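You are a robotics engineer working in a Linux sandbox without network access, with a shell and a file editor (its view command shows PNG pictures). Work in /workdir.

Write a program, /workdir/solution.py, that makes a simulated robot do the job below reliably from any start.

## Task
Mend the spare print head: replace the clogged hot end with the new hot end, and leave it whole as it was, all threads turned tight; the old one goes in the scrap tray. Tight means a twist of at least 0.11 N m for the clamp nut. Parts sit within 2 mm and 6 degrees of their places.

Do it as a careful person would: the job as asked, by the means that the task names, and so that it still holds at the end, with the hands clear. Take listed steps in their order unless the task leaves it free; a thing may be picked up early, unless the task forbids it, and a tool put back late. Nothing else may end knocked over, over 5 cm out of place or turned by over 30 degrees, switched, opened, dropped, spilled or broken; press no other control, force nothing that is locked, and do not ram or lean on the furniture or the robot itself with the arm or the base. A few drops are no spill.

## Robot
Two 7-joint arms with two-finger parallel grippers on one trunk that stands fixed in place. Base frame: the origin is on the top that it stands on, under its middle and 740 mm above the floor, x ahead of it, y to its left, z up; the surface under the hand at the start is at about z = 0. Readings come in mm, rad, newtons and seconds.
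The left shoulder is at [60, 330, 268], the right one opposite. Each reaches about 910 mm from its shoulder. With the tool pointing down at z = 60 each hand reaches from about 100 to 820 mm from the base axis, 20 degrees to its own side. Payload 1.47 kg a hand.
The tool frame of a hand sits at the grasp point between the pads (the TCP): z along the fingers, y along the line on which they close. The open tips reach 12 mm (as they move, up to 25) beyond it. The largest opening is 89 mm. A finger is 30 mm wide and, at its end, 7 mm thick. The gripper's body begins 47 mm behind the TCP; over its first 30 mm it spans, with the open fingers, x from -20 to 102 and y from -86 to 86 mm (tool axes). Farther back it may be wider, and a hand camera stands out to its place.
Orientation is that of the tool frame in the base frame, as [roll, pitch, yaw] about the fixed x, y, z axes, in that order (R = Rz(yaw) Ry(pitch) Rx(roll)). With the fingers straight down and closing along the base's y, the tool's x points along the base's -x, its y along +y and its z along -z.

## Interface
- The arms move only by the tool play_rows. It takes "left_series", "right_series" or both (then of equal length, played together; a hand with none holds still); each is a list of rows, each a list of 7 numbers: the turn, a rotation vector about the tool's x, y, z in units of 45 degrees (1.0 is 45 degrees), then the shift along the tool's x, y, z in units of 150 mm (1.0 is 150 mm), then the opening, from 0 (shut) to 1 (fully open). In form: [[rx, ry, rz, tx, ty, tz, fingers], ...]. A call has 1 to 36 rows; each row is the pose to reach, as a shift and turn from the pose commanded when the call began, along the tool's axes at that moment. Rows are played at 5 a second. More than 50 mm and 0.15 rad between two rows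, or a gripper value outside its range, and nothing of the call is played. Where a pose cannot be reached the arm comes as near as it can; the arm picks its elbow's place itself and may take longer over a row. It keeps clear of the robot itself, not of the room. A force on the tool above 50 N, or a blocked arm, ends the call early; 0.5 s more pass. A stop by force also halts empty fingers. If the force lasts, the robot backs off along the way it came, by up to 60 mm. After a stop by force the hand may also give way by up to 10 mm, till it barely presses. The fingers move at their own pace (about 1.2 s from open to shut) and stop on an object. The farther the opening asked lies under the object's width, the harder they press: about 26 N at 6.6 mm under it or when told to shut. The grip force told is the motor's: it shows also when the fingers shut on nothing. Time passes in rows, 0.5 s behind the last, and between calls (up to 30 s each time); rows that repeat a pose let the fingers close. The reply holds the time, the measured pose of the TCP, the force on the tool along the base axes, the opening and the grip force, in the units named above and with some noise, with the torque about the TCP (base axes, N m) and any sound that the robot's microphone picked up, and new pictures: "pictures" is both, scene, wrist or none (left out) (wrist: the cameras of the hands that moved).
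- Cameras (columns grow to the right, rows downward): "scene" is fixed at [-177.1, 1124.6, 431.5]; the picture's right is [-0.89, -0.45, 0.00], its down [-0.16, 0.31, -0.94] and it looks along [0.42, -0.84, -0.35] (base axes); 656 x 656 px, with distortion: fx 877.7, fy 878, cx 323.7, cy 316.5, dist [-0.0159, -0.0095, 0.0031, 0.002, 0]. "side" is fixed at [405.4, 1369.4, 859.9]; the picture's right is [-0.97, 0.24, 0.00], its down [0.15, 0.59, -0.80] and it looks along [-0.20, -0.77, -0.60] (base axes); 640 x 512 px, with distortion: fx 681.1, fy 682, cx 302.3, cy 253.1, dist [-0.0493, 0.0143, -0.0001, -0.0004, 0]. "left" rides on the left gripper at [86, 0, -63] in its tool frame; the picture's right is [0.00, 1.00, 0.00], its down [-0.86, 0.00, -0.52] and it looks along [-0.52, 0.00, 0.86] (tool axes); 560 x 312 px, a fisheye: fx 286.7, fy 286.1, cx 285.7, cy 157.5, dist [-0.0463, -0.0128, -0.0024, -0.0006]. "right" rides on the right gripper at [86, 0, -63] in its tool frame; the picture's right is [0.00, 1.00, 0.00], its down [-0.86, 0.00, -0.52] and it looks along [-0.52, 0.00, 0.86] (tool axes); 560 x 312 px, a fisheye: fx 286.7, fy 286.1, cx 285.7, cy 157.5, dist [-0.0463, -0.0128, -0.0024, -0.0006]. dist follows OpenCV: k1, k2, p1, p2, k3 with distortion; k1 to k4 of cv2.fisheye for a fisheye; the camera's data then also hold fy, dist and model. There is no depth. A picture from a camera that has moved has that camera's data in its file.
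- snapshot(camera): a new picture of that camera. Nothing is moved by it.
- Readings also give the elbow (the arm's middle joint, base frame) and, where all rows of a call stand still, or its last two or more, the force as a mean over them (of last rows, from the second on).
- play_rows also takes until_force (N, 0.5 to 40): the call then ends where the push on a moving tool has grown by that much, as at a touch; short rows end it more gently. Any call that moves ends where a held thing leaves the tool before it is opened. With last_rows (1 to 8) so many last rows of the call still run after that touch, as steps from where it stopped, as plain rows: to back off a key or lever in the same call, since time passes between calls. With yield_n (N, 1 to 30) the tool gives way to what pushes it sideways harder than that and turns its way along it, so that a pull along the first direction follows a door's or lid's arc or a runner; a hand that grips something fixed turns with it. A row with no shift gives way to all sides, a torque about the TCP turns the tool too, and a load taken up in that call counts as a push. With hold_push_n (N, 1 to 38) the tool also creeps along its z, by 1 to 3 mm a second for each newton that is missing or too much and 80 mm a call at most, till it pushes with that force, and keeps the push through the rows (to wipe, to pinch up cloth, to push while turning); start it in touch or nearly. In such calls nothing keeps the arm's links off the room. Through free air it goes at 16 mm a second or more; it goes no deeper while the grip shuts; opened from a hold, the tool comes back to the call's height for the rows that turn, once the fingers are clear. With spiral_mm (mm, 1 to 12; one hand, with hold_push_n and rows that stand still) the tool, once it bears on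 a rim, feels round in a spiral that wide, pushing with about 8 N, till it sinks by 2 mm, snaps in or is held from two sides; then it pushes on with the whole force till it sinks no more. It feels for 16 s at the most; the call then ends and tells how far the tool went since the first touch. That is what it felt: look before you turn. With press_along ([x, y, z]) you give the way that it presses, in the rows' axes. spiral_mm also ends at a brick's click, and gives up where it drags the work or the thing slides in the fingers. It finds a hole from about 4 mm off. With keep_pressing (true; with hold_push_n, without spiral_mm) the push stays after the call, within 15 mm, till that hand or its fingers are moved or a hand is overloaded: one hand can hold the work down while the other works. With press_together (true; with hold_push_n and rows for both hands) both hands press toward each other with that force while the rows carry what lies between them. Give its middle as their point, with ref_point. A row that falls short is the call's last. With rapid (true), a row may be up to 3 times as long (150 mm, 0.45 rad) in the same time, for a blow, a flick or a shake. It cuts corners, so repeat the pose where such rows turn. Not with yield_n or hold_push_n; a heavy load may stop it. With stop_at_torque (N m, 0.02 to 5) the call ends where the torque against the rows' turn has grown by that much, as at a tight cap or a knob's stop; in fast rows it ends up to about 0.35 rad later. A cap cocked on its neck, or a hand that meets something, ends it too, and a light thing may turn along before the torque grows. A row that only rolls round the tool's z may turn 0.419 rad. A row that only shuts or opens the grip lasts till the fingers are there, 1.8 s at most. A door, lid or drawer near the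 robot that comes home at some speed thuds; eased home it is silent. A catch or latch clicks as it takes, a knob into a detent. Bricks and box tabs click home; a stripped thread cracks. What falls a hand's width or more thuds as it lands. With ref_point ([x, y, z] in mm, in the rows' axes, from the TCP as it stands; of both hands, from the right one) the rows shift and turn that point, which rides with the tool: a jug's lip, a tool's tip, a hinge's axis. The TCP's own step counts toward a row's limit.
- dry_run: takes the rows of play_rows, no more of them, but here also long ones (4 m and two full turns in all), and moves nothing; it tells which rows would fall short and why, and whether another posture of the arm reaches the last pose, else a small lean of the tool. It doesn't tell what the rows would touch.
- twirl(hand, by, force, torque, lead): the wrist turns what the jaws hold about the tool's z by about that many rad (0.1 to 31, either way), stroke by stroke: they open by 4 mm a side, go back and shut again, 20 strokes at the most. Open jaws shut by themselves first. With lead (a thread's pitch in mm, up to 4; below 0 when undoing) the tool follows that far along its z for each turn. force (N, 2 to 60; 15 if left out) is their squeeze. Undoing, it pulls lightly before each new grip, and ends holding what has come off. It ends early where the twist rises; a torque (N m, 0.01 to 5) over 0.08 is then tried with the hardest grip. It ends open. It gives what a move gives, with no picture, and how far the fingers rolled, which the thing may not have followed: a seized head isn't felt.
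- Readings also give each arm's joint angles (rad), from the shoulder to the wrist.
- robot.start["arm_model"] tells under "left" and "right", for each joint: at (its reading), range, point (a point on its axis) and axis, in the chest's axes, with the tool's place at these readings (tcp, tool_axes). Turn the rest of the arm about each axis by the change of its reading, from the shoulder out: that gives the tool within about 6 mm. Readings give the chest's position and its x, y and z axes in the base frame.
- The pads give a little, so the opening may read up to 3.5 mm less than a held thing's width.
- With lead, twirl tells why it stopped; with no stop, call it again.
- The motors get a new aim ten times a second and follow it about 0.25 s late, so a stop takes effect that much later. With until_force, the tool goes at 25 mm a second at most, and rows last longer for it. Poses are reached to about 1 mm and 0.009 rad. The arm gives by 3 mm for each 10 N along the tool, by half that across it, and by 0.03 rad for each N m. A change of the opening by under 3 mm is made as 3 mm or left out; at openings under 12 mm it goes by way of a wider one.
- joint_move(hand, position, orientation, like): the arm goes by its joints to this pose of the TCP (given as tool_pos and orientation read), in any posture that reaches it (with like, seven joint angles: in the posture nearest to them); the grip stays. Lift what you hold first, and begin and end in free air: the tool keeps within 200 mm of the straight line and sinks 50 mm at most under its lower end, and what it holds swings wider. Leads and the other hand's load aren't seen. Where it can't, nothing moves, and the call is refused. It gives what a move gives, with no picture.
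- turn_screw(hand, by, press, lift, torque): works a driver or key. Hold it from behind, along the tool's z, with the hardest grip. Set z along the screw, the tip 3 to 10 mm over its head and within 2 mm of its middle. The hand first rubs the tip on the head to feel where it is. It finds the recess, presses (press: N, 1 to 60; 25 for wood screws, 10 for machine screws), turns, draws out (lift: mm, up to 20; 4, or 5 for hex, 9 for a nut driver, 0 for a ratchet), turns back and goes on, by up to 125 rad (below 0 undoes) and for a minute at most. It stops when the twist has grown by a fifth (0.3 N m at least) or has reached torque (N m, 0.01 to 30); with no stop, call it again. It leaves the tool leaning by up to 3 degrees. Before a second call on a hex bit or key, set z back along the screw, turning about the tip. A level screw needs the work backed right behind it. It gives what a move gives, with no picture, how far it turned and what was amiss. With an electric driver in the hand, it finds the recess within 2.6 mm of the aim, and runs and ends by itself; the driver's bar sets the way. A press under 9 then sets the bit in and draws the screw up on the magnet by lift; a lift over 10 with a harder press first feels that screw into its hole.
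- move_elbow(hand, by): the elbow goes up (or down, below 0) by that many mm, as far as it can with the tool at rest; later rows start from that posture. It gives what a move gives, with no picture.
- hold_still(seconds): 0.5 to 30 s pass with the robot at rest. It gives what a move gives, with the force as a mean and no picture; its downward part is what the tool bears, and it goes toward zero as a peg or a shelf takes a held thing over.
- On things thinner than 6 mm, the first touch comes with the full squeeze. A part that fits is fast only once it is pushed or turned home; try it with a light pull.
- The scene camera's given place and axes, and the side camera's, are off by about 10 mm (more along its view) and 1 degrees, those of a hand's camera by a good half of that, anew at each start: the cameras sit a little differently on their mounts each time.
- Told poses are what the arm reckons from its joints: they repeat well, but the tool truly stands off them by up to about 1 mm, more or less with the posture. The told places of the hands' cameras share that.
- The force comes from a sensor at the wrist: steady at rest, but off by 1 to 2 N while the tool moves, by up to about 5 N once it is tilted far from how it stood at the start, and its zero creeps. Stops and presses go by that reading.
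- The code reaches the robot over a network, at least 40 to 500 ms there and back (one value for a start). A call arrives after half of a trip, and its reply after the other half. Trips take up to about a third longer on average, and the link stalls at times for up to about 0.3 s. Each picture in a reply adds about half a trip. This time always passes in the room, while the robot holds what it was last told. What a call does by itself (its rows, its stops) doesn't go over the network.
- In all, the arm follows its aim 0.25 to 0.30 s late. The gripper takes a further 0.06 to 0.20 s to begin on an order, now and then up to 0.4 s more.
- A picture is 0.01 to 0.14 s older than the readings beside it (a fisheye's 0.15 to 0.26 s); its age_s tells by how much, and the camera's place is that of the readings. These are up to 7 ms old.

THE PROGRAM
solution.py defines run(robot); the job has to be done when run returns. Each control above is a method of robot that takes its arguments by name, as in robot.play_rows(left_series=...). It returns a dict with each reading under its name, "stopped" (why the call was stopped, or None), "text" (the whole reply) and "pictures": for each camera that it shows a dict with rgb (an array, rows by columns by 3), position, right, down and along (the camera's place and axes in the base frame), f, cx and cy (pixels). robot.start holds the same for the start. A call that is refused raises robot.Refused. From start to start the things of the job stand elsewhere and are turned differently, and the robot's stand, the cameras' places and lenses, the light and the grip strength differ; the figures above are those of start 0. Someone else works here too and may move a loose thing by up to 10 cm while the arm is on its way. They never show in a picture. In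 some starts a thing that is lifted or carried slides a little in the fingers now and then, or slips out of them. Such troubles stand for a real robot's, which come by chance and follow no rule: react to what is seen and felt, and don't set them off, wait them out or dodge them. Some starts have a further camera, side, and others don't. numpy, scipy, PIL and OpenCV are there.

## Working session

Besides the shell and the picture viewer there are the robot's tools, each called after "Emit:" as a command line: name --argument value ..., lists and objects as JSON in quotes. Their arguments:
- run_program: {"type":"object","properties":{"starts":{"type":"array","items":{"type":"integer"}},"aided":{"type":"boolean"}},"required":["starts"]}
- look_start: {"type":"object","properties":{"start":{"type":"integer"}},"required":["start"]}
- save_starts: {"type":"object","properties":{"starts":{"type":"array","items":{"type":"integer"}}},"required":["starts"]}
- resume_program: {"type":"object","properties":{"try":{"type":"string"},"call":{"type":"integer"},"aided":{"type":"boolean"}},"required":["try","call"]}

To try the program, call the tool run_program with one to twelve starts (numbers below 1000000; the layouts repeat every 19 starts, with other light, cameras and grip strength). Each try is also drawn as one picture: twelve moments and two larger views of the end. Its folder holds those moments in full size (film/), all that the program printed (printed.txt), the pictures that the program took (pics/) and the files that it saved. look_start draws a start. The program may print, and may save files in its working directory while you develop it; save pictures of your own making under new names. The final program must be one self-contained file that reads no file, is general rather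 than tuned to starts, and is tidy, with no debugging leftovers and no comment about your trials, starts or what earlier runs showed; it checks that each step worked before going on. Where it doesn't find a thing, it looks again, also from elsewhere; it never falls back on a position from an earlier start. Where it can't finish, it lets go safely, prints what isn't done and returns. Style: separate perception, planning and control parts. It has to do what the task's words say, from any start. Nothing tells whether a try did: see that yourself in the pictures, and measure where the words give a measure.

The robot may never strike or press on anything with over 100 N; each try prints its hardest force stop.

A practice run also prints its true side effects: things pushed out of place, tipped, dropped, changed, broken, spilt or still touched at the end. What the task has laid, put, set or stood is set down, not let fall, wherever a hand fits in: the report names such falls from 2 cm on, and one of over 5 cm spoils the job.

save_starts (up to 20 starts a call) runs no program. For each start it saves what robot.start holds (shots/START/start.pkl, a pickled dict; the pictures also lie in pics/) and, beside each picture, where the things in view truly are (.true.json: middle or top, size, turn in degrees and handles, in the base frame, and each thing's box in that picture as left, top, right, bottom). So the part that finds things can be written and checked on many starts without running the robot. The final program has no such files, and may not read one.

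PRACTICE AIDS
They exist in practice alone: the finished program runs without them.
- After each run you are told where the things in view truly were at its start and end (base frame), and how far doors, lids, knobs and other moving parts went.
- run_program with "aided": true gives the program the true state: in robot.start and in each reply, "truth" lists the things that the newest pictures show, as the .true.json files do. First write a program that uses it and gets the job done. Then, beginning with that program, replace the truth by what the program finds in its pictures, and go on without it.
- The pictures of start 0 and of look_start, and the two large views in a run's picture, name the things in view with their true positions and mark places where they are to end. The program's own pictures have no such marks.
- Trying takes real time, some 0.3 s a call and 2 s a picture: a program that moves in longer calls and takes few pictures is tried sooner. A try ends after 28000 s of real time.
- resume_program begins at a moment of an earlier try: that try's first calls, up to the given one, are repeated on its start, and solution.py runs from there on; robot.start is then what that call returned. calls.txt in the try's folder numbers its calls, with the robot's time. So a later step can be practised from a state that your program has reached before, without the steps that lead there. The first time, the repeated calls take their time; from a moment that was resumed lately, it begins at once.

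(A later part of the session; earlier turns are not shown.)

```bash
cd /workdir && cat src/b0_cam.py src/b1_model.py src/b2_fit.py src/b4_find.py
```

```text
# =============================================================================
# PERCEPTION
# =============================================================================

class Camera:
    """A hand camera: its fisheye lens and its mount on the tool, which is calibrated on the print head."""
    MOUNT_ERROR = np.array([8, 8, 8, 0.012, 0.012, 0.012])

    def __init__(self, data, tool):
        self.focal = np.array([data['f'], data['fy']])
        self.centre = np.array([data['cx'], data['cy']])
        self.distortion = np.r_[1, data['dist']][::-1]
        axes = Rotation.from_matrix(np.array([data['right'], data['down'], data['along']]).T).as_matrix()
        self.mount = inv(tool) @ pose(data['position'], axes)
        self.calibrated = False
        rows, columns = np.indices(np.shape(data['rgb'])[:2])
        self.field = self.rays(np.dstack([columns, rows])).astype(np.float32)

    def pixels(self, points):
        """Where points of the camera's frame appear."""
        radius = np.maximum(np.hypot(points[..., 0], points[..., 1]), 1e-9)
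        angle = np.minimum(np.arctan2(radius, points[..., 2]), 1.5)
        scale = angle * np.polyval(self.distortion, angle ** 2) / radius
        return self.centre + self.focal * points[..., :2] * scale[..., None]

    def rays(self, pixels):
        plane = (pixels - self.centre) / self.focal
        radius = np.maximum(norm(plane, axis=-1, keepdims=True), 1e-9)
        angle = radius
        for _ in range(10):
            angle = np.minimum(radius / np.polyval(self.distortion, angle ** 2), 1.5)
        return np.concatenate([plane / radius * np.sin(angle), np.cos(angle)], -1)


class Picture:
    """A hand camera's picture, with the tool's pose and the opening when it was taken."""

    def __init__(self, camera, rgb, tool, opening):
        self.camera, self.tool, self.opening = camera, tool, opening
        self.rgb = np.asarray(rgb, np.float32)

    @property
    def eye(self):
        return self.tool @ self.camera.mount

    def pixels(self, points):
        return self.camera.pixels(apply(inv(self.eye), points))

    def on_level(self, pixels, height):
        """Where the rays of these pixels meet a level plane."""
        rays = self.camera.rays(np.asarray(pixels, float)) @ self.eye[:3, :3].T
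        return self.eye[:3, 3] + rays * (height - self.eye[2, 3]) / np.minimum(rays[..., 2:], -0.05)

    def sample(self, layer, points):
        """A layer's values where an array of points (rows, columns, 3) appears; 0 outside the picture."""
        return cv2.remap(layer.astype(np.float32), self.pixels(points).astype(np.float32), None, cv2.INTER_LINEAR)

    def open_view(self):
        """The pixels that show the room: not the dark corners, nor the fingers."""
        mask = (self.camera.field[..., 2] > 0.55).astype(np.uint8)
        for solid in fingers(round(self.opening), 4).solids:
            corners = self.camera.pixels(apply(inv(self.camera.mount), solid.corners))
            cv2.fillConvexPoly(mask, cv2.convexHull(corners.round().astype(np.int32)), 0)
        return mask > 0

    def bench(self):
        """The pixels of bare bench top: smooth regions with the colour of the bluest large one."""
        level = np.log(cv2.GaussianBlur(self.rgb, (0, 0), 1.3) + 8)
        slope = np.hypot(cv2.Sobel(level, cv2.CV_32F, 1, 0), cv2.Sobel(level, cv2.CV_32F, 0, 1)).max(2) / 8
        smooth = self.open_view & (slope < max(0.028, 3.2 * np.percentile(slope[self.open_view], 25)))
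        labels, _ = ndimage.label(ndimage.binary_opening(smooth, iterations=2))
        area = np.bincount(labels.ravel())
        red, green, blue = (np.bincount(labels.ravel(), level[..., c].ravel()) / area for c in range(3))
        area[0] = 0
        blueness, greenness, light = blue - red, 2 * green - red - blue, (red + green + blue) / 3
        large = np.flatnonzero((area > 3000) & (light > np.log(25)) & (light < np.log(190)) & (abs(blueness - 0.3) < 0.3))
        if not len(large):
            return np.zeros(labels.shape, bool)
        best = large[blueness[large].argmax()]
        alike = ((area > 120) & (abs(blueness - blueness[best]) < 0.135) & (abs(greenness - greenness[best]) < 0.08)
                 & (abs(light - light[best]) < 0.9) & (light < np.log(205)))
        return alike[labels]

    def paints(self):
        """How much each pixel looks like each paint, from -1 to 1, judged against the bench nearby."""
        level = np.log(cv2.GaussianBlur(self.rgb, (0, 0), 0.8) + 8)
        weight = self.bench.astype(np.float32)[..., None]
        usual = np.median(level[self.bench], axis=0) if self.bench.any() else np.log([72, 88, 98])
        nearby = cv2.GaussianBlur(np.dstack([level * weight, weight])[::4, ::4], (0, 0), 5)
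        nearby = (nearby[..., :3] + 0.01 * usual) / (nearby[..., 3:] + 0.01)
        red, green, blue = np.moveaxis(level - cv2.resize(nearby, level.shape[1::-1]), -1, 0)
        warm, light = red - blue, (red + green + blue) / 3
        paints = {
            'blue': (-warm - 0.4) / 0.2,
            'red': (red - green - 0.55 - 1.5 * np.maximum(green - blue - 0.2, 0)) / 0.2,
            'black': np.minimum((-light - 0.45) / 0.25, (0.6 - abs(warm - 0.2)) / 0.2),
            'metal': np.minimum.reduce([(warm - 0.11) / 0.07, (0.9 - warm) / 0.2, (light + 0.5) / 0.2,
                                        (red - green + 0.05) / 0.05]),
        }
        return {name: (np.clip(layer, -1, 1) * self.open_view).astype(np.float32) for name, layer in paints.items()}


class Solid:
    """A convex piece of a thing, in one paint."""

    def __init__(self, corners, paint):
        self.corners, self.paint = np.array(corners, float), paint
        hull = ConvexHull(self.corners)
        self.planes = np.unique(hull.equations.round(5), axis=0)
        self.edges = []         # point, direction and the normals of the two faces that meet there
        for face, neighbours in enumerate(hull.neighbors):
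            for k, other in enumerate(neighbours):
                normals = hull.equations[[face, other], :3]
                if other > face and normals[0] @ normals[1] < 0.9999:
                    a, b = self.corners[np.delete(hull.simplices[face], k)]
                    count = int(np.clip(round(norm(b - a) / 1.6), 1, 50))
                    self.edges += [(a + (b - a) * (i + 0.5) / count, (b - a) / norm(b - a), *normals)
                                   for i in range(count)]

    def depth(self, points):
        return -(points @ self.planes[:, :3].T + self.planes[:, 3]).max(-1)


def block(x, y, z, paint, radius=0):
    """A box between these bounds; its upright edges may be rounded."""
    arc = np.linspace(0, np.pi / 2, 4 if radius else 1)
    return Solid([(x[i] + (2 * i - 1) * radius * (np.cos(a) - 1), y[j] + (2 * j - 1) * radius * (np.sin(a) - 1), h)
                  for i in (0, 1) for j in (0, 1) for a in arc for h in z], paint)


def lathe(axis, profile, paint, centre=(0, 0), sides=24):
    """A turned piece about the x (0) or z (2) axis; the profile lists (place, diameter)."""
    angles = (np.arange(sides) + 0.5) * 2 * np.pi / sides
    rings = [(centre[0] + d / 2 * np.cos(a), centre[1] + d / 2 * np.sin(a), at) for at, d in profile for a in angles]
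    return Solid(np.roll(rings, 1 if axis == 0 else 0, axis=1), paint)


class Model:
    """A thing's shape as convex pieces, with points along its edges."""

    def __init__(self, solids):
        self.solids = solids
        self.corners = np.vstack([solid.corners for solid in solids])
        edges, paints = [], []
        for solid in solids:
            own = np.array(solid.edges)
            for other in solids:
                if other is not solid:
                    own = own[other.depth(own[:, 0]) < (-0.05 if other.paint == solid.paint else 0.05)]
            edges.append(own)
            paints += [solid.paint] * len(own)
        self.edges, self.edge_paints = np.vstack(edges), np.array(paints)

    def hides(self, eye, points):
        """Which points lie behind the thing, seen from eye."""
        rays = points - eye
        millimetre = 1 / norm(rays, axis=-1)
        hidden = np.zeros(len(points), bool)
        for solid in self.solids:
            slope = rays @ solid.planes[:, :3].T + 1e-9
            cut = -(solid.planes[:, :3] @ eye + solid.planes[:, 3]) / slope
            enter, leave = np.where(slope < 0, cut, 0).max(1), np.where(slope > 0, cut, np.inf).min(1)
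            hidden |= enter + 0.25 * millimetre < np.minimum(leave, 1 - 0.5 * millimetre)
        return hidden

    def draw(self, picture, at):
        """The thing as a picture would show it: the corner of a window, and each paint's pixels in it."""
        outlines = [picture.pixels(apply(at, solid.corners)) for solid in self.solids]
        corner = np.vstack(outlines).min(0).astype(int) - 6
        canvas = np.zeros((np.vstack(outlines).max(0).astype(int) + 8 - corner)[::-1], np.uint8)
        paints = sorted({solid.paint for solid in self.solids})
        tops = np.array([solid.corners[:, 2].max() for solid in self.solids])
        for i in np.argsort(-abs(tops - (inv(at) @ picture.eye)[2, 3]), kind='stable'):
            outline = cv2.convexHull(((outlines[i] - corner) * 16).astype(np.int32))
            cv2.fillConvexPoly(canvas, outline, 1 + paints.index(self.solids[i].paint), shift=4)
        return corner, {paint: canvas == 1 + k for k, paint in enumerate(paints)}

    def visible_edges(self, eye):
        """Indices of the edge points on outlines and sharp creases that eye can see."""
        facing = np.einsum('nfi,ni->nf', self.edges[:, 2:], eye - self.edges[:, 0]) > 0
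        sharp = (self.edges[:, 2] * self.edges[:, 3]).sum(-1) < 0.5
        drawn = np.flatnonzero((facing[:, 0] != facing[:, 1]) | (facing[:, 0] & sharp))
        return drawn[~self.hides(eye, self.edges[drawn, 0])]


@functools.cache
def fingers(opening, slack):
    """The two fingers and their knuckles in the tool frame."""
    tip, half = tip_reach(opening), opening / 2
    return Model([block((-15 - slack, 15 + slack), (side * (half - slack), side * (half + thick + slack)),
                        (-70, end + slack), 'black')
                  for side in (1, -1) for thick, end in ((7, tip), (15, tip - 10), (32, tip - 40))])


def joined(*placed):
    """One model from models at their poses."""
    return Model([Solid(apply(at, solid.corners), solid.paint) for model, at in placed for solid in model.solids])


# The head's frame lies on the bench under the fork, with x toward the two posts.
CARRIAGE = Model([block((-34.8, 32.8), (-32.9, 32.9), (28, 30.9), 'black', 4)]
                 + [lathe(2, [(30.9, 10), (55.8, 10)], 'metal', (23, y)) for y in (-14, 14)]
                 + [block((-2.8, 2.8), (6.2 * s, 12 * s), (30.9, 46), 'metal') for s in (-1, 1)])
NUT = Model([lathe(2, [(0, 10.2), (13.2, 10.2)], 'red'), lathe(2, [(13.2, 20.8), (22, 20.8)], 'red'),
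             lathe(2, [(22, 5.4), (22.1, 5.4)], 'hole')])
SHROUD = Model([block((-35, 31.1), (-22, 22), (24.9, 28), 'blue'), block((-34, 6), (-20, 20), (28, 37.4), 'black', 3),
                lathe(2, [(37.4, 14.3), (37.6, 14.3)], 'metal', (-14, 0))]
               + [block((-35, 8.2), (20 * s, 22 * s), (0.5, 24.9), 'blue') for s in (-1, 1)]
               + [lathe(2, [(28, 6), (28.1, 6)], 'hole', (23, y)) for y in (-14, 14)])
HEAT_SINK = Model([lathe(0, [(a, d), (b, d)], 'metal') for a, b, d in
                   ((-12.3, 12.6, 21.7), (14.2, 17.9, 15.6), (17.9, 24, 11.7), (24, 27.9, 15.6))]
                  + [lathe(0, [(27.9, 8.3), (33.5, 8.3)], 'blue')])
HEATER = Model([block((-27.3, -15.5), (-9.9, 9.9), (-7.9, 7.9), 'metal')])
HOT_END = joined((HEAT_SINK, shift()), (HEATER, shift()))
NUT_SEAT, SHROUD_SEAT, HOT_END_SEAT = shift(23, -14, 59), shift(z=31), shift(-20.4, 0, 44)
HEAD = joined((CARRIAGE, shift()), (HOT_END, HOT_END_SEAT), (SHROUD, SHROUD_SEAT), (NUT, NUT_SEAT))
TRAY = Model([block((-65, 65), (-50, 50), (0, 25), 'red', 8)])
# A leaflet's frame lies at the middle of its foot, with x toward its back.
LEAN = turn(np.radians(30), 1)
LEAFLET_FACE = Model([Solid(apply(LEAN, block((0, 1), (-210, 210), (0, 306), '').corners), 'metal')])
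LEAFLET = Model(LEAFLET_FACE.solids + [block((0, 190), (-210, 210), (0, 1), 'metal')])


def blurred(information, spread):
    """What is left of the information about a pose when a further error comes on top."""
    return information @ inv(np.eye(6) + np.diag(np.square(spread)) @ information)


class Sighting:
    """A thing's pose in one picture, from fitting its edges to the picture's."""
    FLOOR = (0.15, 0.15, 0.15, 0.003, 0.003, 0.002)     # what no fit does better than

    def __init__(self, model, picture, guess, spread, reaches=(5, 3.5, 2.5, 2, 1.5), screens=(), axes=np.eye(3)):
        """spread is the likely error of the guess, as shifts and turns along the rows of axes in the thing's frame."""
        self.model, self.picture = model, picture
        self.seen = expected = inv(picture.eye) @ guess         # the pose in the camera's frame
        self.screens = [(fingers(round(picture.opening), 0), picture.tool), *screens]
        scale = np.kron(np.eye(2), axes) / np.array(spread)[:, None]
        prior = scale.T @ scale
        self.information, self.support, self.count = np.zeros((6, 6)), 0.0, 0
        for reach in reaches:
            points, normals, targets, weights = self.match(reach)
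            if len(points) < 15:
                return
            for _ in range(4):
                gaps = ((self.project(points) - targets) * normals).sum(-1)
                moved = [((self.project(apply(twist(step), points)) - targets) * normals).sum(-1) for step in 1e-4 * np.eye(6)]
                J = (np.array(moved) - gaps) / 1e-4
                trust = weights / (1 + (gaps / (0.3 * reach)) ** 2) ** 2
                self.information = (J * trust) @ J.T
                pull = (J * trust) @ gaps + prior @ untwist(inv(expected) @ self.seen)
                self.seen = self.seen @ twist(-np.linalg.solve(self.information + prior, pull))
        self.support = float(np.mean(weights * (abs(gaps) < 0.8)))      # the share of edges that the picture bears out
        self.information, self.count = blurred(self.information, self.FLOOR), len(points)

    @property
    def pose(self):
        return self.picture.eye @ self.seen

    def project(self, points):
        return self.picture.camera.pixels(apply(self.seen, points))

    def match(self, reach):
        """For each visible edge point: its normal in the picture, and the best edge within reach along it."""
        picture, placed = self.picture, self.pose
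        shown = self.model.visible_edges(inv(self.seen)[:3, 3])
        for screen, at in self.screens:
            shown = shown[~screen.hides(apply(inv(at), picture.eye[:3, 3]), apply(inv(at) @ placed, self.model.edges[shown, 0]))]
        pixels = self.project(self.model.edges[shown, 0])
        inside = ((pixels > 6) & (pixels < np.array(picture.rgb.shape[1::-1]) - 7)).all(-1)
        shown, pixels = shown[inside], pixels[inside]
        points, directions, first, second = np.moveaxis(self.model.edges[shown], 1, 0)
        if not len(points):
            return points, pixels, pixels, np.zeros(0)
        along = self.project(points + 0.1 * directions) - pixels
        spacing = norm(along, axis=-1) / 0.1
        along /= 0.1 * spacing[:, None]
        normals = along[:, ::-1] * (1, -1)
        normals *= np.sign(((self.project(points + 0.1 * (first + second)) - pixels) * normals).sum(-1))[:, None]

        offsets = np.arange(-reach - 1, reach + 1.1, 0.5)
        grid = (pixels[:, None] + offsets[:, None] * normals[:, None]).astype(np.float32)
        profile = np.mean([cv2.remap(picture.rgb, grid + np.float32(k * along[:, None]), None, cv2.INTER_CUBIC)
                           for k in (-1.2, 0, 1.2)], axis=0)
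        change = (profile[:, :-2] - profile[:, 2:]) / (profile.mean((1, 2))[:, None, None] + 25)
        strength = norm(change, axis=-1)
        for paint, colour in (('blue', (-1.6, 0, 1)), ('red', (1, -1, -0.3))):
            own = self.model.edge_paints[shown] == paint
            strength[own] *= np.clip(0.35 + (change[own] @ colour) / (strength[own] + 1e-6), 0.35, 1.3)
        offsets = offsets[1:-1]
        peaks = (strength[:, 1:-1] >= strength[:, :-2]) & (strength[:, 1:-1] > strength[:, 2:])
        best = 1 + (peaks * np.sqrt(strength[:, 1:-1]) * np.exp(-0.5 * (offsets[1:-1] / reach) ** 2)).argmax(1)
        a, b, c = (strength[np.arange(len(best)), best + k] for k in (-1, 0, 1))
        found = offsets[best] + 0.25 * np.clip((a - c) / np.minimum(a - 2 * b + c, -1e-6), -1, 1)
        weights = peaks.any(1) * np.clip((b - 0.06) / 0.12, 0, 1)
        return points, normals, pixels + found[:, None] * normals, weights


def clearest(sightings):
    return max(sightings, key=lambda sighting: sighting.support, default=None)


def fuse(sightings, guess, spread, calibrate=None):
    """The pose that fits several sightings. The mount of the camera to calibrate is fitted too."""
    prior = np.r_[spread, Camera.MOUNT_ERROR if calibrate else np.full(6, 1e-6)] ** -2.0

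    def misfit(s, v):
        return untwist(inv(s.picture.eye @ twist(v[6:]) @ s.seen) @ guess @ twist(v[:6]))

    v = np.zeros(12)
    for step in range(6):
        H, pull = np.diag(prior), prior * v
        for s in sightings:
            gap = misfit(s, v)
            J = np.array([misfit(s, v + d) - gap for d in 1e-4 * np.eye(12)]) / 1e-4
            sure = s.information if calibrate or s.picture.camera.calibrated else blurred(s.information, Camera.MOUNT_ERROR)
            trust = 1 / (1 + gap @ sure @ gap / 40) if step > 1 else 1
            H += trust * J @ sure @ J.T
            pull += trust * J @ sure @ gap
        v -= np.linalg.solve(H, pull)
    if calibrate:
        calibrate.mount = calibrate.mount @ twist(v[6:])
    return guess @ twist(v[:6])


# A way to lie on the bench: the pose, the paints that then show (the first leads), how often in a full turn
# it looks the same, and the hold by which it is taken.
Lie = collections.namedtuple('Lie', 'rest paints symmetry hold', defaults=(1, None))
# The fingers close along the y axis of line, and their tips reach depth beyond it. Set down, the part lies as toward.
Hold = collections.namedtuple('Hold', 'line width opening depth toward')


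class Kind:
    """A kind of thing: its shape, the size of the blot that it makes in a picture, and its lies, the proper one first."""

    def __init__(self, model, blot, *lies):
        self.model, self.blot, self.lies = model, blot, lies

    def lie(self, at):
        return max(self.lies, key=lambda lie: lie.rest[2, :3] @ at[2, :3])

    def likeness(self, picture, at, reach=0):
        """How well the paints match, up to 1, at the best place within reach (pixels) of a pose; and that pose."""
        corner, masks = self.model.draw(picture, at)
        size = np.array(next(iter(masks.values())).shape[::-1])
        if size.max() > 700:
            return 0.0, at
        response = np.zeros((2 * reach + 1, 2 * reach + 1), np.float32)
        for paint, weight in self.lie(at).paints.items():
            inside = masks[paint]
            around = (cv2.dilate(inside.astype(np.uint8), np.ones((9, 9))) > 0) & ~inside
            template = (inside / (inside.sum() + 1) - around / (around.sum() + 1)).astype(np.float32)
            move = np.c_[np.eye(2), reach - corner]
            window = cv2.warpAffine(picture.paints[paint], move, tuple((size + 2 * reach).tolist()))
            response += weight / 2 * cv2.matchTemplate(window, template, cv2.TM_CCORR)
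        _, score, _, best = cv2.minMaxLoc(response)
        middle = apply(at, self.model.corners.mean(0))
        moved = picture.on_level(picture.pixels(middle) + best - reach, middle[2])
        return score, pose(moved - middle) @ at

    def candidates(self, picture, allowed):
        """Scores and poses of what may be this thing, at points that are allowed."""
        height = apply(self.lies[0].rest, self.model.corners)[:, 2].mean()
        rows, columns = np.indices((300, 300)) - 150
        cell = (picture.eye[2, 3] - height) / 100
        grid = np.dstack([picture.eye[0, 3] + cell * rows, picture.eye[1, 3] + cell * columns, 0 * rows + height])
        paint = picture.sample(np.maximum(picture.paints[next(iter(self.lies[0].paints))], 0), grid)
        blots = ndimage.gaussian_filter(paint, self.blot / cell) - ndimage.gaussian_filter(paint, 2.5 * self.blot / cell)
        peaks = (blots > 0.12) & (blots == ndimage.maximum_filter(blots, int(4 * self.blot / cell) + 3))
        seeds = grid[peaks][np.argsort(-blots[peaks])]
        found = []
        for seed, lie in itertools.product(seeds[allowed(seeds, picture)][:6], self.lies):
            reach = int(35 * picture.camera.focal[0] / norm(seed - picture.eye[:3, 3]))
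            centred = shift(*-apply(lie.rest, self.model.corners.mean(0))[:2]) @ lie.rest
            score, at = max((self.likeness(picture, flat(*seed[:2], 0, yaw) @ centred, reach)
                             for yaw in np.arange(0, 2 * np.pi / lie.symmetry, np.pi / 12)), key=lambda match: match[0])
            found.append(self.refined(picture, at))
        return found

    def refined(self, picture, at):
        """The best match within a few pixels and degrees of a pose."""
        about = pose(apply(at, self.model.corners.mean(0)))
        return max((self.likeness(picture, about @ turn(angle) @ inv(about) @ at, 5) for angle in np.arange(-3, 4) * 0.05),
                   key=lambda match: match[0])


def resting(model, degrees, axis=1):
    """The pose of a model that touches the bench, tipped by so much."""
    tipped = turn(np.radians(degrees), axis)
    return shift(z=-apply(tipped, model.corners)[:, 2].min()) @ tipped


RED, BLUE = {'red': 1.0}, {'blue': 1.0}
BY_KNOB = Hold(shift(z=17.6), 21, 31, 3.5, shift())
BY_STEM = Hold(shift(z=3), 10, 31, 3, resting(NUT, 115))
BY_WALLS = Hold(shift(-10, 0, 16), 44, 58, 10, shift())
BY_ENDS = Hold(shift(-2, 0, 24) @ turn(np.pi / 2), 66, 80, 10, shift())
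BY_FINS = Hold(shift(), 22, 34, 3.5, resting(HOT_END, 0))

HEADS = Kind(HEAD, 12, Lie(shift(), {'blue': 0.45, 'red': 0.35, 'black': 0.2}))
TRAYS = Kind(TRAY, 35, Lie(shift(), RED, 2))
HOT_ENDS = Kind(HOT_END, 9, Lie(resting(HOT_END, 0), {'metal': 0.7, 'blue': 0.3}, 1, BY_FINS))
SHROUDS = Kind(SHROUD, 12, Lie(shift(), {'blue': 0.7, 'black': 0.3}, 1, BY_WALLS),
               Lie(resting(SHROUD, 46.8), BLUE, 1, BY_WALLS), Lie(resting(SHROUD, -90), BLUE, 1, BY_WALLS),
               Lie(resting(SHROUD, 180), BLUE, 1, BY_WALLS._replace(toward=resting(SHROUD, -90))),
               Lie(resting(SHROUD, 90, 0), BLUE, 1, BY_ENDS), Lie(resting(SHROUD, -90, 0), BLUE, 1, BY_ENDS))
NUTS = Kind(NUT, 7, Lie(shift(), RED, 360, BY_KNOB), Lie(resting(NUT, 68.5), RED, 1, BY_KNOB),
            Lie(resting(NUT, 90), RED, 1, BY_KNOB), Lie(resting(NUT, 180), RED, 360, BY_STEM))
```

```bash
cd /workdir && cat src/d0_arm.py dev/sim.py dev/hook.py
```

```text
# =============================================================================
# CONTROL
# =============================================================================

class Arm:
    """Moves one arm and keeps its latest readings."""

    def __init__(self, robot, side):
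        self.robot, self.side, self.reading = robot, side, robot.start
        self.kin = Kinematics(robot.start, side)
        self.planner = Planner(self.kin)
        self.camera = Camera(robot.start['pictures'][side], self.tool)
        self.aim = self.tool                    # the pose last commanded
        self.opening = self.width               # the opening last commanded
        self.load = None                        # the part that the hand holds

    def read(self, name):
        return np.array(self.reading[f'{self.side}_{name}'], float)

    @property
    def tool(self):
        return pose(self.read('tool_pos'), Rotation.from_euler('xyz', self.read('orientation')).as_matrix())

    @property
    def q(self):
        return self.read('joint angles')

    @property
    def width(self):
        return float(self.read('grip_width'))

    @property
    def hand(self):
        """The hand as spheres, with its load and with room to let go of it."""
        if self.load:
            return np.vstack([hand_spheres(self.load.hold.opening), self.load.spheres()])
        return hand_spheres(self.width)

    def spheres(self):
        return np.vstack(self.planner.body(self.q, self.hand))

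    def note(self, reading, target):
        """Take in the reply to a move. Tells why the move ended early, if it did."""
        self.reading = reading
        gap = untwist(inv(target) @ self.tool)
        early = reading['stopped'] or ('out of reach' if 'out of reach' in reading['text'] else None)
        self.aim = self.tool if early or norm(gap[:3]) > 6 or norm(gap[3:]) > 0.05 else target
        if self.load and self.width < self.load.hold.width - 6:
            raise Slipped(f'the {self.load.name} slipped out of the fingers')
        return early

    def play(self, poses, **options):
        """Go through these poses, one in each row."""
        grip = min(1.0, self.opening / OPEN)
        rows = [untwist(inv(self.aim) @ T) for T in poses]
        series = [[*map(float, row[3:] / (np.pi / 4)), *map(float, row[:3] / 150), grip] for row in rows]
        return self.note(self.robot.play_rows(**{f'{self.side}_series': series}, **options), poses[-1])

    def line(self, target, step=25.0, angle_step=0.14, **options):
        """Move straight to a pose, by steps of this size in each row."""
        start, way = self.aim, untwist(inv(self.aim) @ target)
        count = int(np.clip(np.ceil(max(norm(way[:3]) / step, norm(way[3:]) / angle_step)), 1, 34))
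        early = self.play([start @ twist(way * k / count) for k in range(1, count + 1)] + [target], **options)
        if early and 'until_force' in options and norm(way[:3]) > 1:
            # After a touch the commanded pose lies on the line, as far along as the tool got.
            self.aim = start @ twist(way * ((inv(start) @ self.tool)[:3, 3] @ way[:3] / (way[:3] @ way[:3])))
        return early

    def rub(self, target):
        """Slide slowly to a place, at whatever height keeps a light push downward."""
        way = (target - self.aim)[:3, 3] * (1, 1, 0)
        shares = np.minimum(1, np.arange(1, 27) * 0.25 / (norm(way) + 0.01))
        self.play([pose(way * share) @ self.aim for share in shares[:max(10, (shares < 1).sum() + 1)]], hold_push_n=3)
        self.aim = raised(self.aim, (self.tool - self.aim)[2, 3] - 0.8)

    def roll(self, target):
        """Get onto the axis of a pose that is near, and roll round it quickly to that pose."""
        angle = untwist(inv(target) @ self.aim)[5]
        return self.play([target @ turn(a) for a in np.linspace(angle, 0, int(abs(angle) / 0.4) + 2)] + [target])

    def fingers(self, opening):
        if opening != self.opening:
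            self.opening = opening
            self.play([self.aim] * 2)

    def take(self, part, held, makeshift=False):
        self.load, part.held, part.makeshift, part.seated = part, held, makeshift, False

    def release(self):
        """Open the fingers; the part is believed to stay where they had it."""
        part, self.load = self.load, None
        part.at, part.held = self.tool @ part.held, None
        self.fingers(part.hold.opening)

    def picture(self):
        self.note(self.robot.hold_still(seconds=0.5), self.aim)
        rgb = self.robot.snapshot(camera=self.side)['pictures'][self.side]['rgb']
        return Picture(self.camera, rgb, self.tool, self.width)

    def follow(self, postures):
        """Go through postures by the joints, in steps short enough to keep to the planned way. Tells why not."""
        for goal in postures:
            start = self.q
            for q in np.linspace(start, goal, int(np.ceil(abs(goal - start).max() / 0.5)) + 1)[1:]:
                T = self.kin.tool(q)
                angles = Rotation.from_matrix(T[:3, :3]).as_euler('xyz')
                try:
                    early = self.note(self.robot.joint_move(hand=self.side, position=T[:3, 3].tolist(),
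                                                            orientation=angles.tolist(), like=q.tolist()), T)
                except self.robot.Refused as refusal:
                    early = str(refusal)
                if early or abs(self.q - q).max() > 0.7:
                    self.planner.shunned.append(q)
                    return early or 'it took another posture'
        return None


exec(open('/workdir/dev/lib.py').read())
SC=pickle.load(open('/workdir/dev/scenes.pkl','rb'))
class FArm(Arm):
    def __init__(s,robot,side):
        s._q=np.array(robot.start[side+'_joint angles']); s._w=88.7; s.kin=Kinematics(robot.start,side); super().__init__(robot,side); s.dist=0; s.tilt=0
    tool=property(lambda s:s.kin.tool(s._q)); q=property(lambda s:s._q); width=property(lambda s:s._w)
    def line(s,T,**k):
        for X in waypoints([s.tool,T])[1:]:
            q=s.kin.follow(s._q[None],X)[0]
            if np.isnan(q).any(): EV.append('short'); break
            s._q=q
        s.aim=s.tool
    def fingers(s,o): s.opening=o; s._w=o if o else 22
    def follow(s,way):
        for g in way:
            s.dist+=abs(g-s._q).max()
            if s.load and tilt_of(s.kin.tool(np.linspace(s._q,g,20))).max()>.7: EV.append('tilt')
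            s._q=g
        s.aim=s.tool
    def picture(s): return None
class FJob(Job):
    def picture(s): return None
    def survey(s):
        for a in s.arms: a.line(raised(a.aim,max(0,370-a.tool[2,3])))
    def sight_load(s): return type('P',(),{'tool':s.arm.tool})
    def home_in(s,part,grip): s.arm.line(part.at@grip); return True
    def shut_on(s,part): s.arm.fingers(0); return True
    def lower(s,goal,h,b): s.arm.line(goal); return 0
    def insert(s,part,seat,proud=0): s.arm.line(part.carrier(s.scene.head.at@seat)); return s.scene.head.at
    def inspect(s,part): part.at=s.scene.head.at@part.seat; s.arm.line(raised(s.arm.aim,30)); return np.zeros(6),None
    def confirm(s,t,p): return any(s.can_travel(s.scene.views(t.at[:3,3],d)) for d in (230,320)) or EV.append('noview') or True
    def change_hands(s): EV.append('swap'); super().change_hands()
    def unfitness(s,a): u=super().unfitness(a); EV.append('%.1f'%u); return u
    def unscrew(s):
        n=s.scene.nut; s.arm.fingers(n.opening); g,a=s.reach_over_nut(False); EV.append('%.1f'%a); s.arm.line(n.at@g); s.arm.line(n.at@g@turn(a)); s.arm.take(n,inv(n.grip)); s.rise()
    def fit_nut(s,n):
        g,a=s.reach_over_nut(True); EV.append('%.1f'%a); s.arm.line(s.scene.head.at@NUT_SEAT@g); s.arm.release(); n.seated=True; return True
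    def travel(s,o,near=()):
        try: return super().travel(o,near)
        except OutOfReach as e:
            if near or s.arm.load: EV.append('!'+str(e)[9:13]); global LAST; LAST=(s,o,near,s.arm,s.arm.q,s.arm.hand,s.other.spheres()); WHY and why(*LAST)
            raise
Arm=FArm; Thing.spot=lambda *a:True; heater_roll=lambda *a:0; fuse=lambda s,g,*a,**k:g
class Sighting:
    def __init__(s,*a,**k): s.picture=None
Thing.spot=lambda *a:Sighting()
WHY=False
def why(job,options,near,arm,q,hand,sph):
    sc=job.scene; pl=arm.planner; print('WHY',arm.side,[t.name for t in near],len(options),'other tool',job.other.tool[:3,3])
    for c,poses in sorted(options,key=lambda o:o[0])[:5]:
        P=waypoints(poses); ob=sc.obstacles(sph,near); free=sc.obstacles(sph)
        cen=hand[:,:3]@transposed(P[:,:3,:3])+P[:,None,:3,3]; g=ob.distance(cen)-hand[:,3]; i,j=np.unravel_index(g.argmin(),g.shape)
        Q=arm.kin.postures(P[0]); Q2=arm.kin.postures(P[-1])
        def best(Q):
            if not len(Q): return None
            b=pl.body(Q,hand); links=np.concatenate(b[3:7],-2); o=(free.distance(links[...,:3])-links[...,3]).min(-1); se=pl.self_clearance(b); k=np.minimum(o,se).argmax(); return len(Q),'obst %.0f self %.0f'%(o[k],se[k]),Q[k].round(1).tolist()
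        print(' ',P[-1][:3,3],'yaw %.0f'%np.degrees(yaw_of(P[-1])),'hand gap %.1f'%g.min(),hand[j],cen[i,j],'first %.1f'%free.clearance(P[0],hand),best(Q),best(Q2))
    raise Trouble('why')
def make(n,seed=0):
    S=SC[n]; tr=S['truth']
    class Rb: start=S['start']; Refused=ZeroDivisionError
    job=FJob(Rb); sc=job.scene; sc.bench.bare=S['bare']; sc.outline=S['outline']; rng=np.random.default_rng(seed+100*n)
    LF=[flat(*t['centre'][:2],0,np.radians(t['yaw']+90))@shift(-96.5) for k,t in tr.items() if k[0]=='leaflet']
    if n==7: LF=[flat(-68,149,0,np.pi)]
    if n==15: LF=[flat(-66,57,0,np.pi)]
    sc.leaflets=LF; sc.bench.leaflets=lambda:LF
    g=lambda nm,z:flat(*tr[nm]['centre'][:2],z,np.radians(tr[nm]['yaw']+90))
    at={sc.head:g('fan shroud',0)@shift(2),sc.new:g('new hot end',11),sc.tray:g('scrap tray',0)@turn(np.pi/2)}
    if seed:
        room=ndimage.distance_transform_edt(S['bare'])*4; pts=sc.bench.cells[room>35]; pts=pts[norm(pts-at[sc.new][:3,3],axis=1)<110]
        if len(pts): at[sc.new]=flat(*rng.choice(pts)[:2],11,rng.uniform(-3.2,3.2))
        for a in job.arms: a.planner.random=rng
    sc.candidates=lambda t,p:[at[t]]
    return job
def sim(n,seed=0):
    global EV; EV=[]; job=make(n,seed); t0=time.time()
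    try:
        for k,(name,step) in enumerate(job.steps()): EV.append('|'); step()
    except Trouble as e: EV.append('FAIL '+str(e))
    print(n,seed,job.arm.side[0],' '.join(EV),'rad %.0f cpu %.0f'%(sum(a.dist for a in job.arms),time.time()-t0),flush=True)
    return job
if __name__=='__main__' and sys.argv[0].endswith('sim.py'):
    def f(a): sim(*a)
    seeds=eval(sys.argv[1]); ns=[int(a) for a in sys.argv[2:]] or sorted(SC)
    with multiprocessing.Pool(2) as P: P.map(f,[(n,s) for n in ns for s in seeds],1)


# ---------------- development instrumentation ----------------
import pickle as _pk, time as _tm, traceback as _tb, sys as _sys
_LOG = []; _PICS = []; _S = {}
def _r(x, n=1):
    if isinstance(x, np.ndarray) and x.shape == (4, 4):
        return '(%.2f %.2f %.2f | %.1f %.1f %.1f)' % (*x[:3, 3], *np.degrees(Rotation.from_matrix(x[:3, :3]).as_euler('xyz')))
    if isinstance(x, np.ndarray) and x.shape == (6,): return str(np.round(x * [1, 1, 1, 57.3, 57.3, 57.3], 2).tolist())
    if isinstance(x, np.ndarray): return str(np.round(x, n).tolist()) if x.size < 10 else '..'
    if isinstance(x, Thing): return x.name.split()[0] + '_' + x.name.split()[-1]
    if isinstance(x, (float, np.floating)): return '%.2f' % x
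    if isinstance(x, (list, tuple)): return '[' + ','.join(_r(v) for v in x) + ']' if len(x) < 4 else '[%d]' % len(x)
    if isinstance(x, Sighting): return 'S'
    if isinstance(x, Picture): return 'pic%d' % getattr(x, 'no', -1)
    if isinstance(x, (str, bool, int, np.bool_, np.integer, type(None))): return str(x)[:160]
    return ''
def _log(s): _LOG.append('%s%s' % (' ' * _S.get('d', 0), s))
def _wrap(cls, name, after=None):
    f = getattr(cls, name)
    def g(self, *a, **k):
        i = len(_LOG); _log('%s %s' % (name, ' '.join(_r(v) for v in a))); _S['d'] = _S.get('d', 0) + 1
        try:
            out = f(self, *a, **k)
            _LOG[i] += ' -> %s %s' % (_r(out), after(self, *a) if after else '')
            return out
        except BaseException as e:
            _LOG[i] += ' !! %r' % e; raise
        finally: _S['d'] -= 1
    setattr(cls, name, g)
for _n in [n for n in vars(Job) if callable(vars(Job)[n]) and not n.startswith('_') and n not in ('steps', 'rise', 'picture', 'can_travel', 'sight_load')]:
    _wrap(Job, _n, {'travel': lambda j, *a: 'q ' + _r(j.arm.q, 2), 'calibrate': lambda j, *a: _r(j.arm.tool * 0 + j.arm.camera.mount),
                    'survey': lambda j: _r(j.scene.leaflets)}.get(_n))
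_wrap(Thing, 'spot', lambda t, *a: _r(t.at) + ' sup %.2f' % _S.get('sup', -1))
_wrap(Part, 'measure_held', lambda t, *a: _r(untwist(t.grip @ t.held)) + ' sup %.2f' % _S.get('sup', -1))
_si = Sighting.__init__
def _si2(self, *a, **k): _si(self, *a, **k); _S['sup'] = self.support
Sighting.__init__ = _si2
_pic = Arm.picture
def _pic2(self):
    p = _pic(self); p.no = len(_PICS); job = _S['job']
    _PICS.append(dict(side=self.side, tool=p.tool, width=p.opening, jpg=cv2.imencode('.png', p.rgb.astype(np.uint8))[1], truth=_S.get('truth'), mount=self.camera.mount.copy(),
                      at={t.name: t.at for t in [job.scene.head, job.scene.tray, *job.scene.parts]}, held=self.load.held if self.load else None, call=_S['n']))
    return p
Arm.picture = _pic2
class _Spy:
    def __init__(self, robot): self._r = robot; self.start = robot.start; self.Refused = robot.Refused; _S['n'] = 0
    def __getattr__(self, name):
        def g(**k):
            _S['n'] += 1
            try: r = getattr(self._r, name)(**k)
            except self._r.Refused as e: _log('#%d %s REFUSED %s' % (_S['n'], name, e)); raise
            if 'truth' in r: _S['truth'] = r['truth']
            if name in ('play_rows', 'joint_move'):
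                s = k.get('hand') or ('left' if 'left_series' in k else 'right')
                known = ('time', 'left_', 'right_', 'chest')
                extra = [l.replace('the force on the tool changed by as much as was asked', 'force').split('; the commanded')[0] for l in r['text'].split('\n') if not l.startswith(known) and 'joints allow' not in l]
                if name == 'play_rows' or r['stopped'] or extra:
                    _log('#%d t%.0f %s %s%s yaw %.0f w %.1f F %s Mz %.2f q %s %s' % (_S['n'], r['time'], name[0] + str(len(k.get(s + '_series', ''))), {a[:5]: b for a, b in k.items() if a in ('until_force', 'stop_at_torque')} or '',
                         r[s + '_tool_pos'], np.degrees(r[s + '_orientation'][2]), r[s + '_grip_width'], r[s + '_wrist_force'], r[s + '_moment'][2], _r(np.array(r[s + '_joint angles']), 1), ' '.join(extra)[:300]))
            return r
        return g
_ji = Job.__init__
def _ji2(self, robot): _ji(self, robot); _S['job'] = self
Job.__init__ = _ji2
_run = run
def run(robot):
    t = _tm.time(); c = _tm.process_time()
    try: _run(_Spy(robot))
    except BaseException: _LOG.append(_tb.format_exc()); print(_LOG[-1][-600:])
    finally:
        open('log.txt', 'w').write('\n'.join(_LOG) + '\n')
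        _pk.dump(dict(start=dict(robot.start), pics=_PICS, leaflets=_S['job'].scene.leaflets), open('pics.pkl', 'wb'))
        print('calls %d pics %d real %.0f cpu %.0f' % (_S['n'], len(_PICS), _tm.time() - t, _tm.process_time() - c))

_note = Arm.note
def _note2(self, reading, target):
    try: return _note(self, reading, target)
    finally:
        if _LOG and _LOG[-1].lstrip().startswith('#%d ' % _S['n']) and 'hold' not in _LOG[-1]:
            _LOG[-1] += ' err %s' % _r((self.tool - target)[:3, 3])
Arm.note = _note2
```

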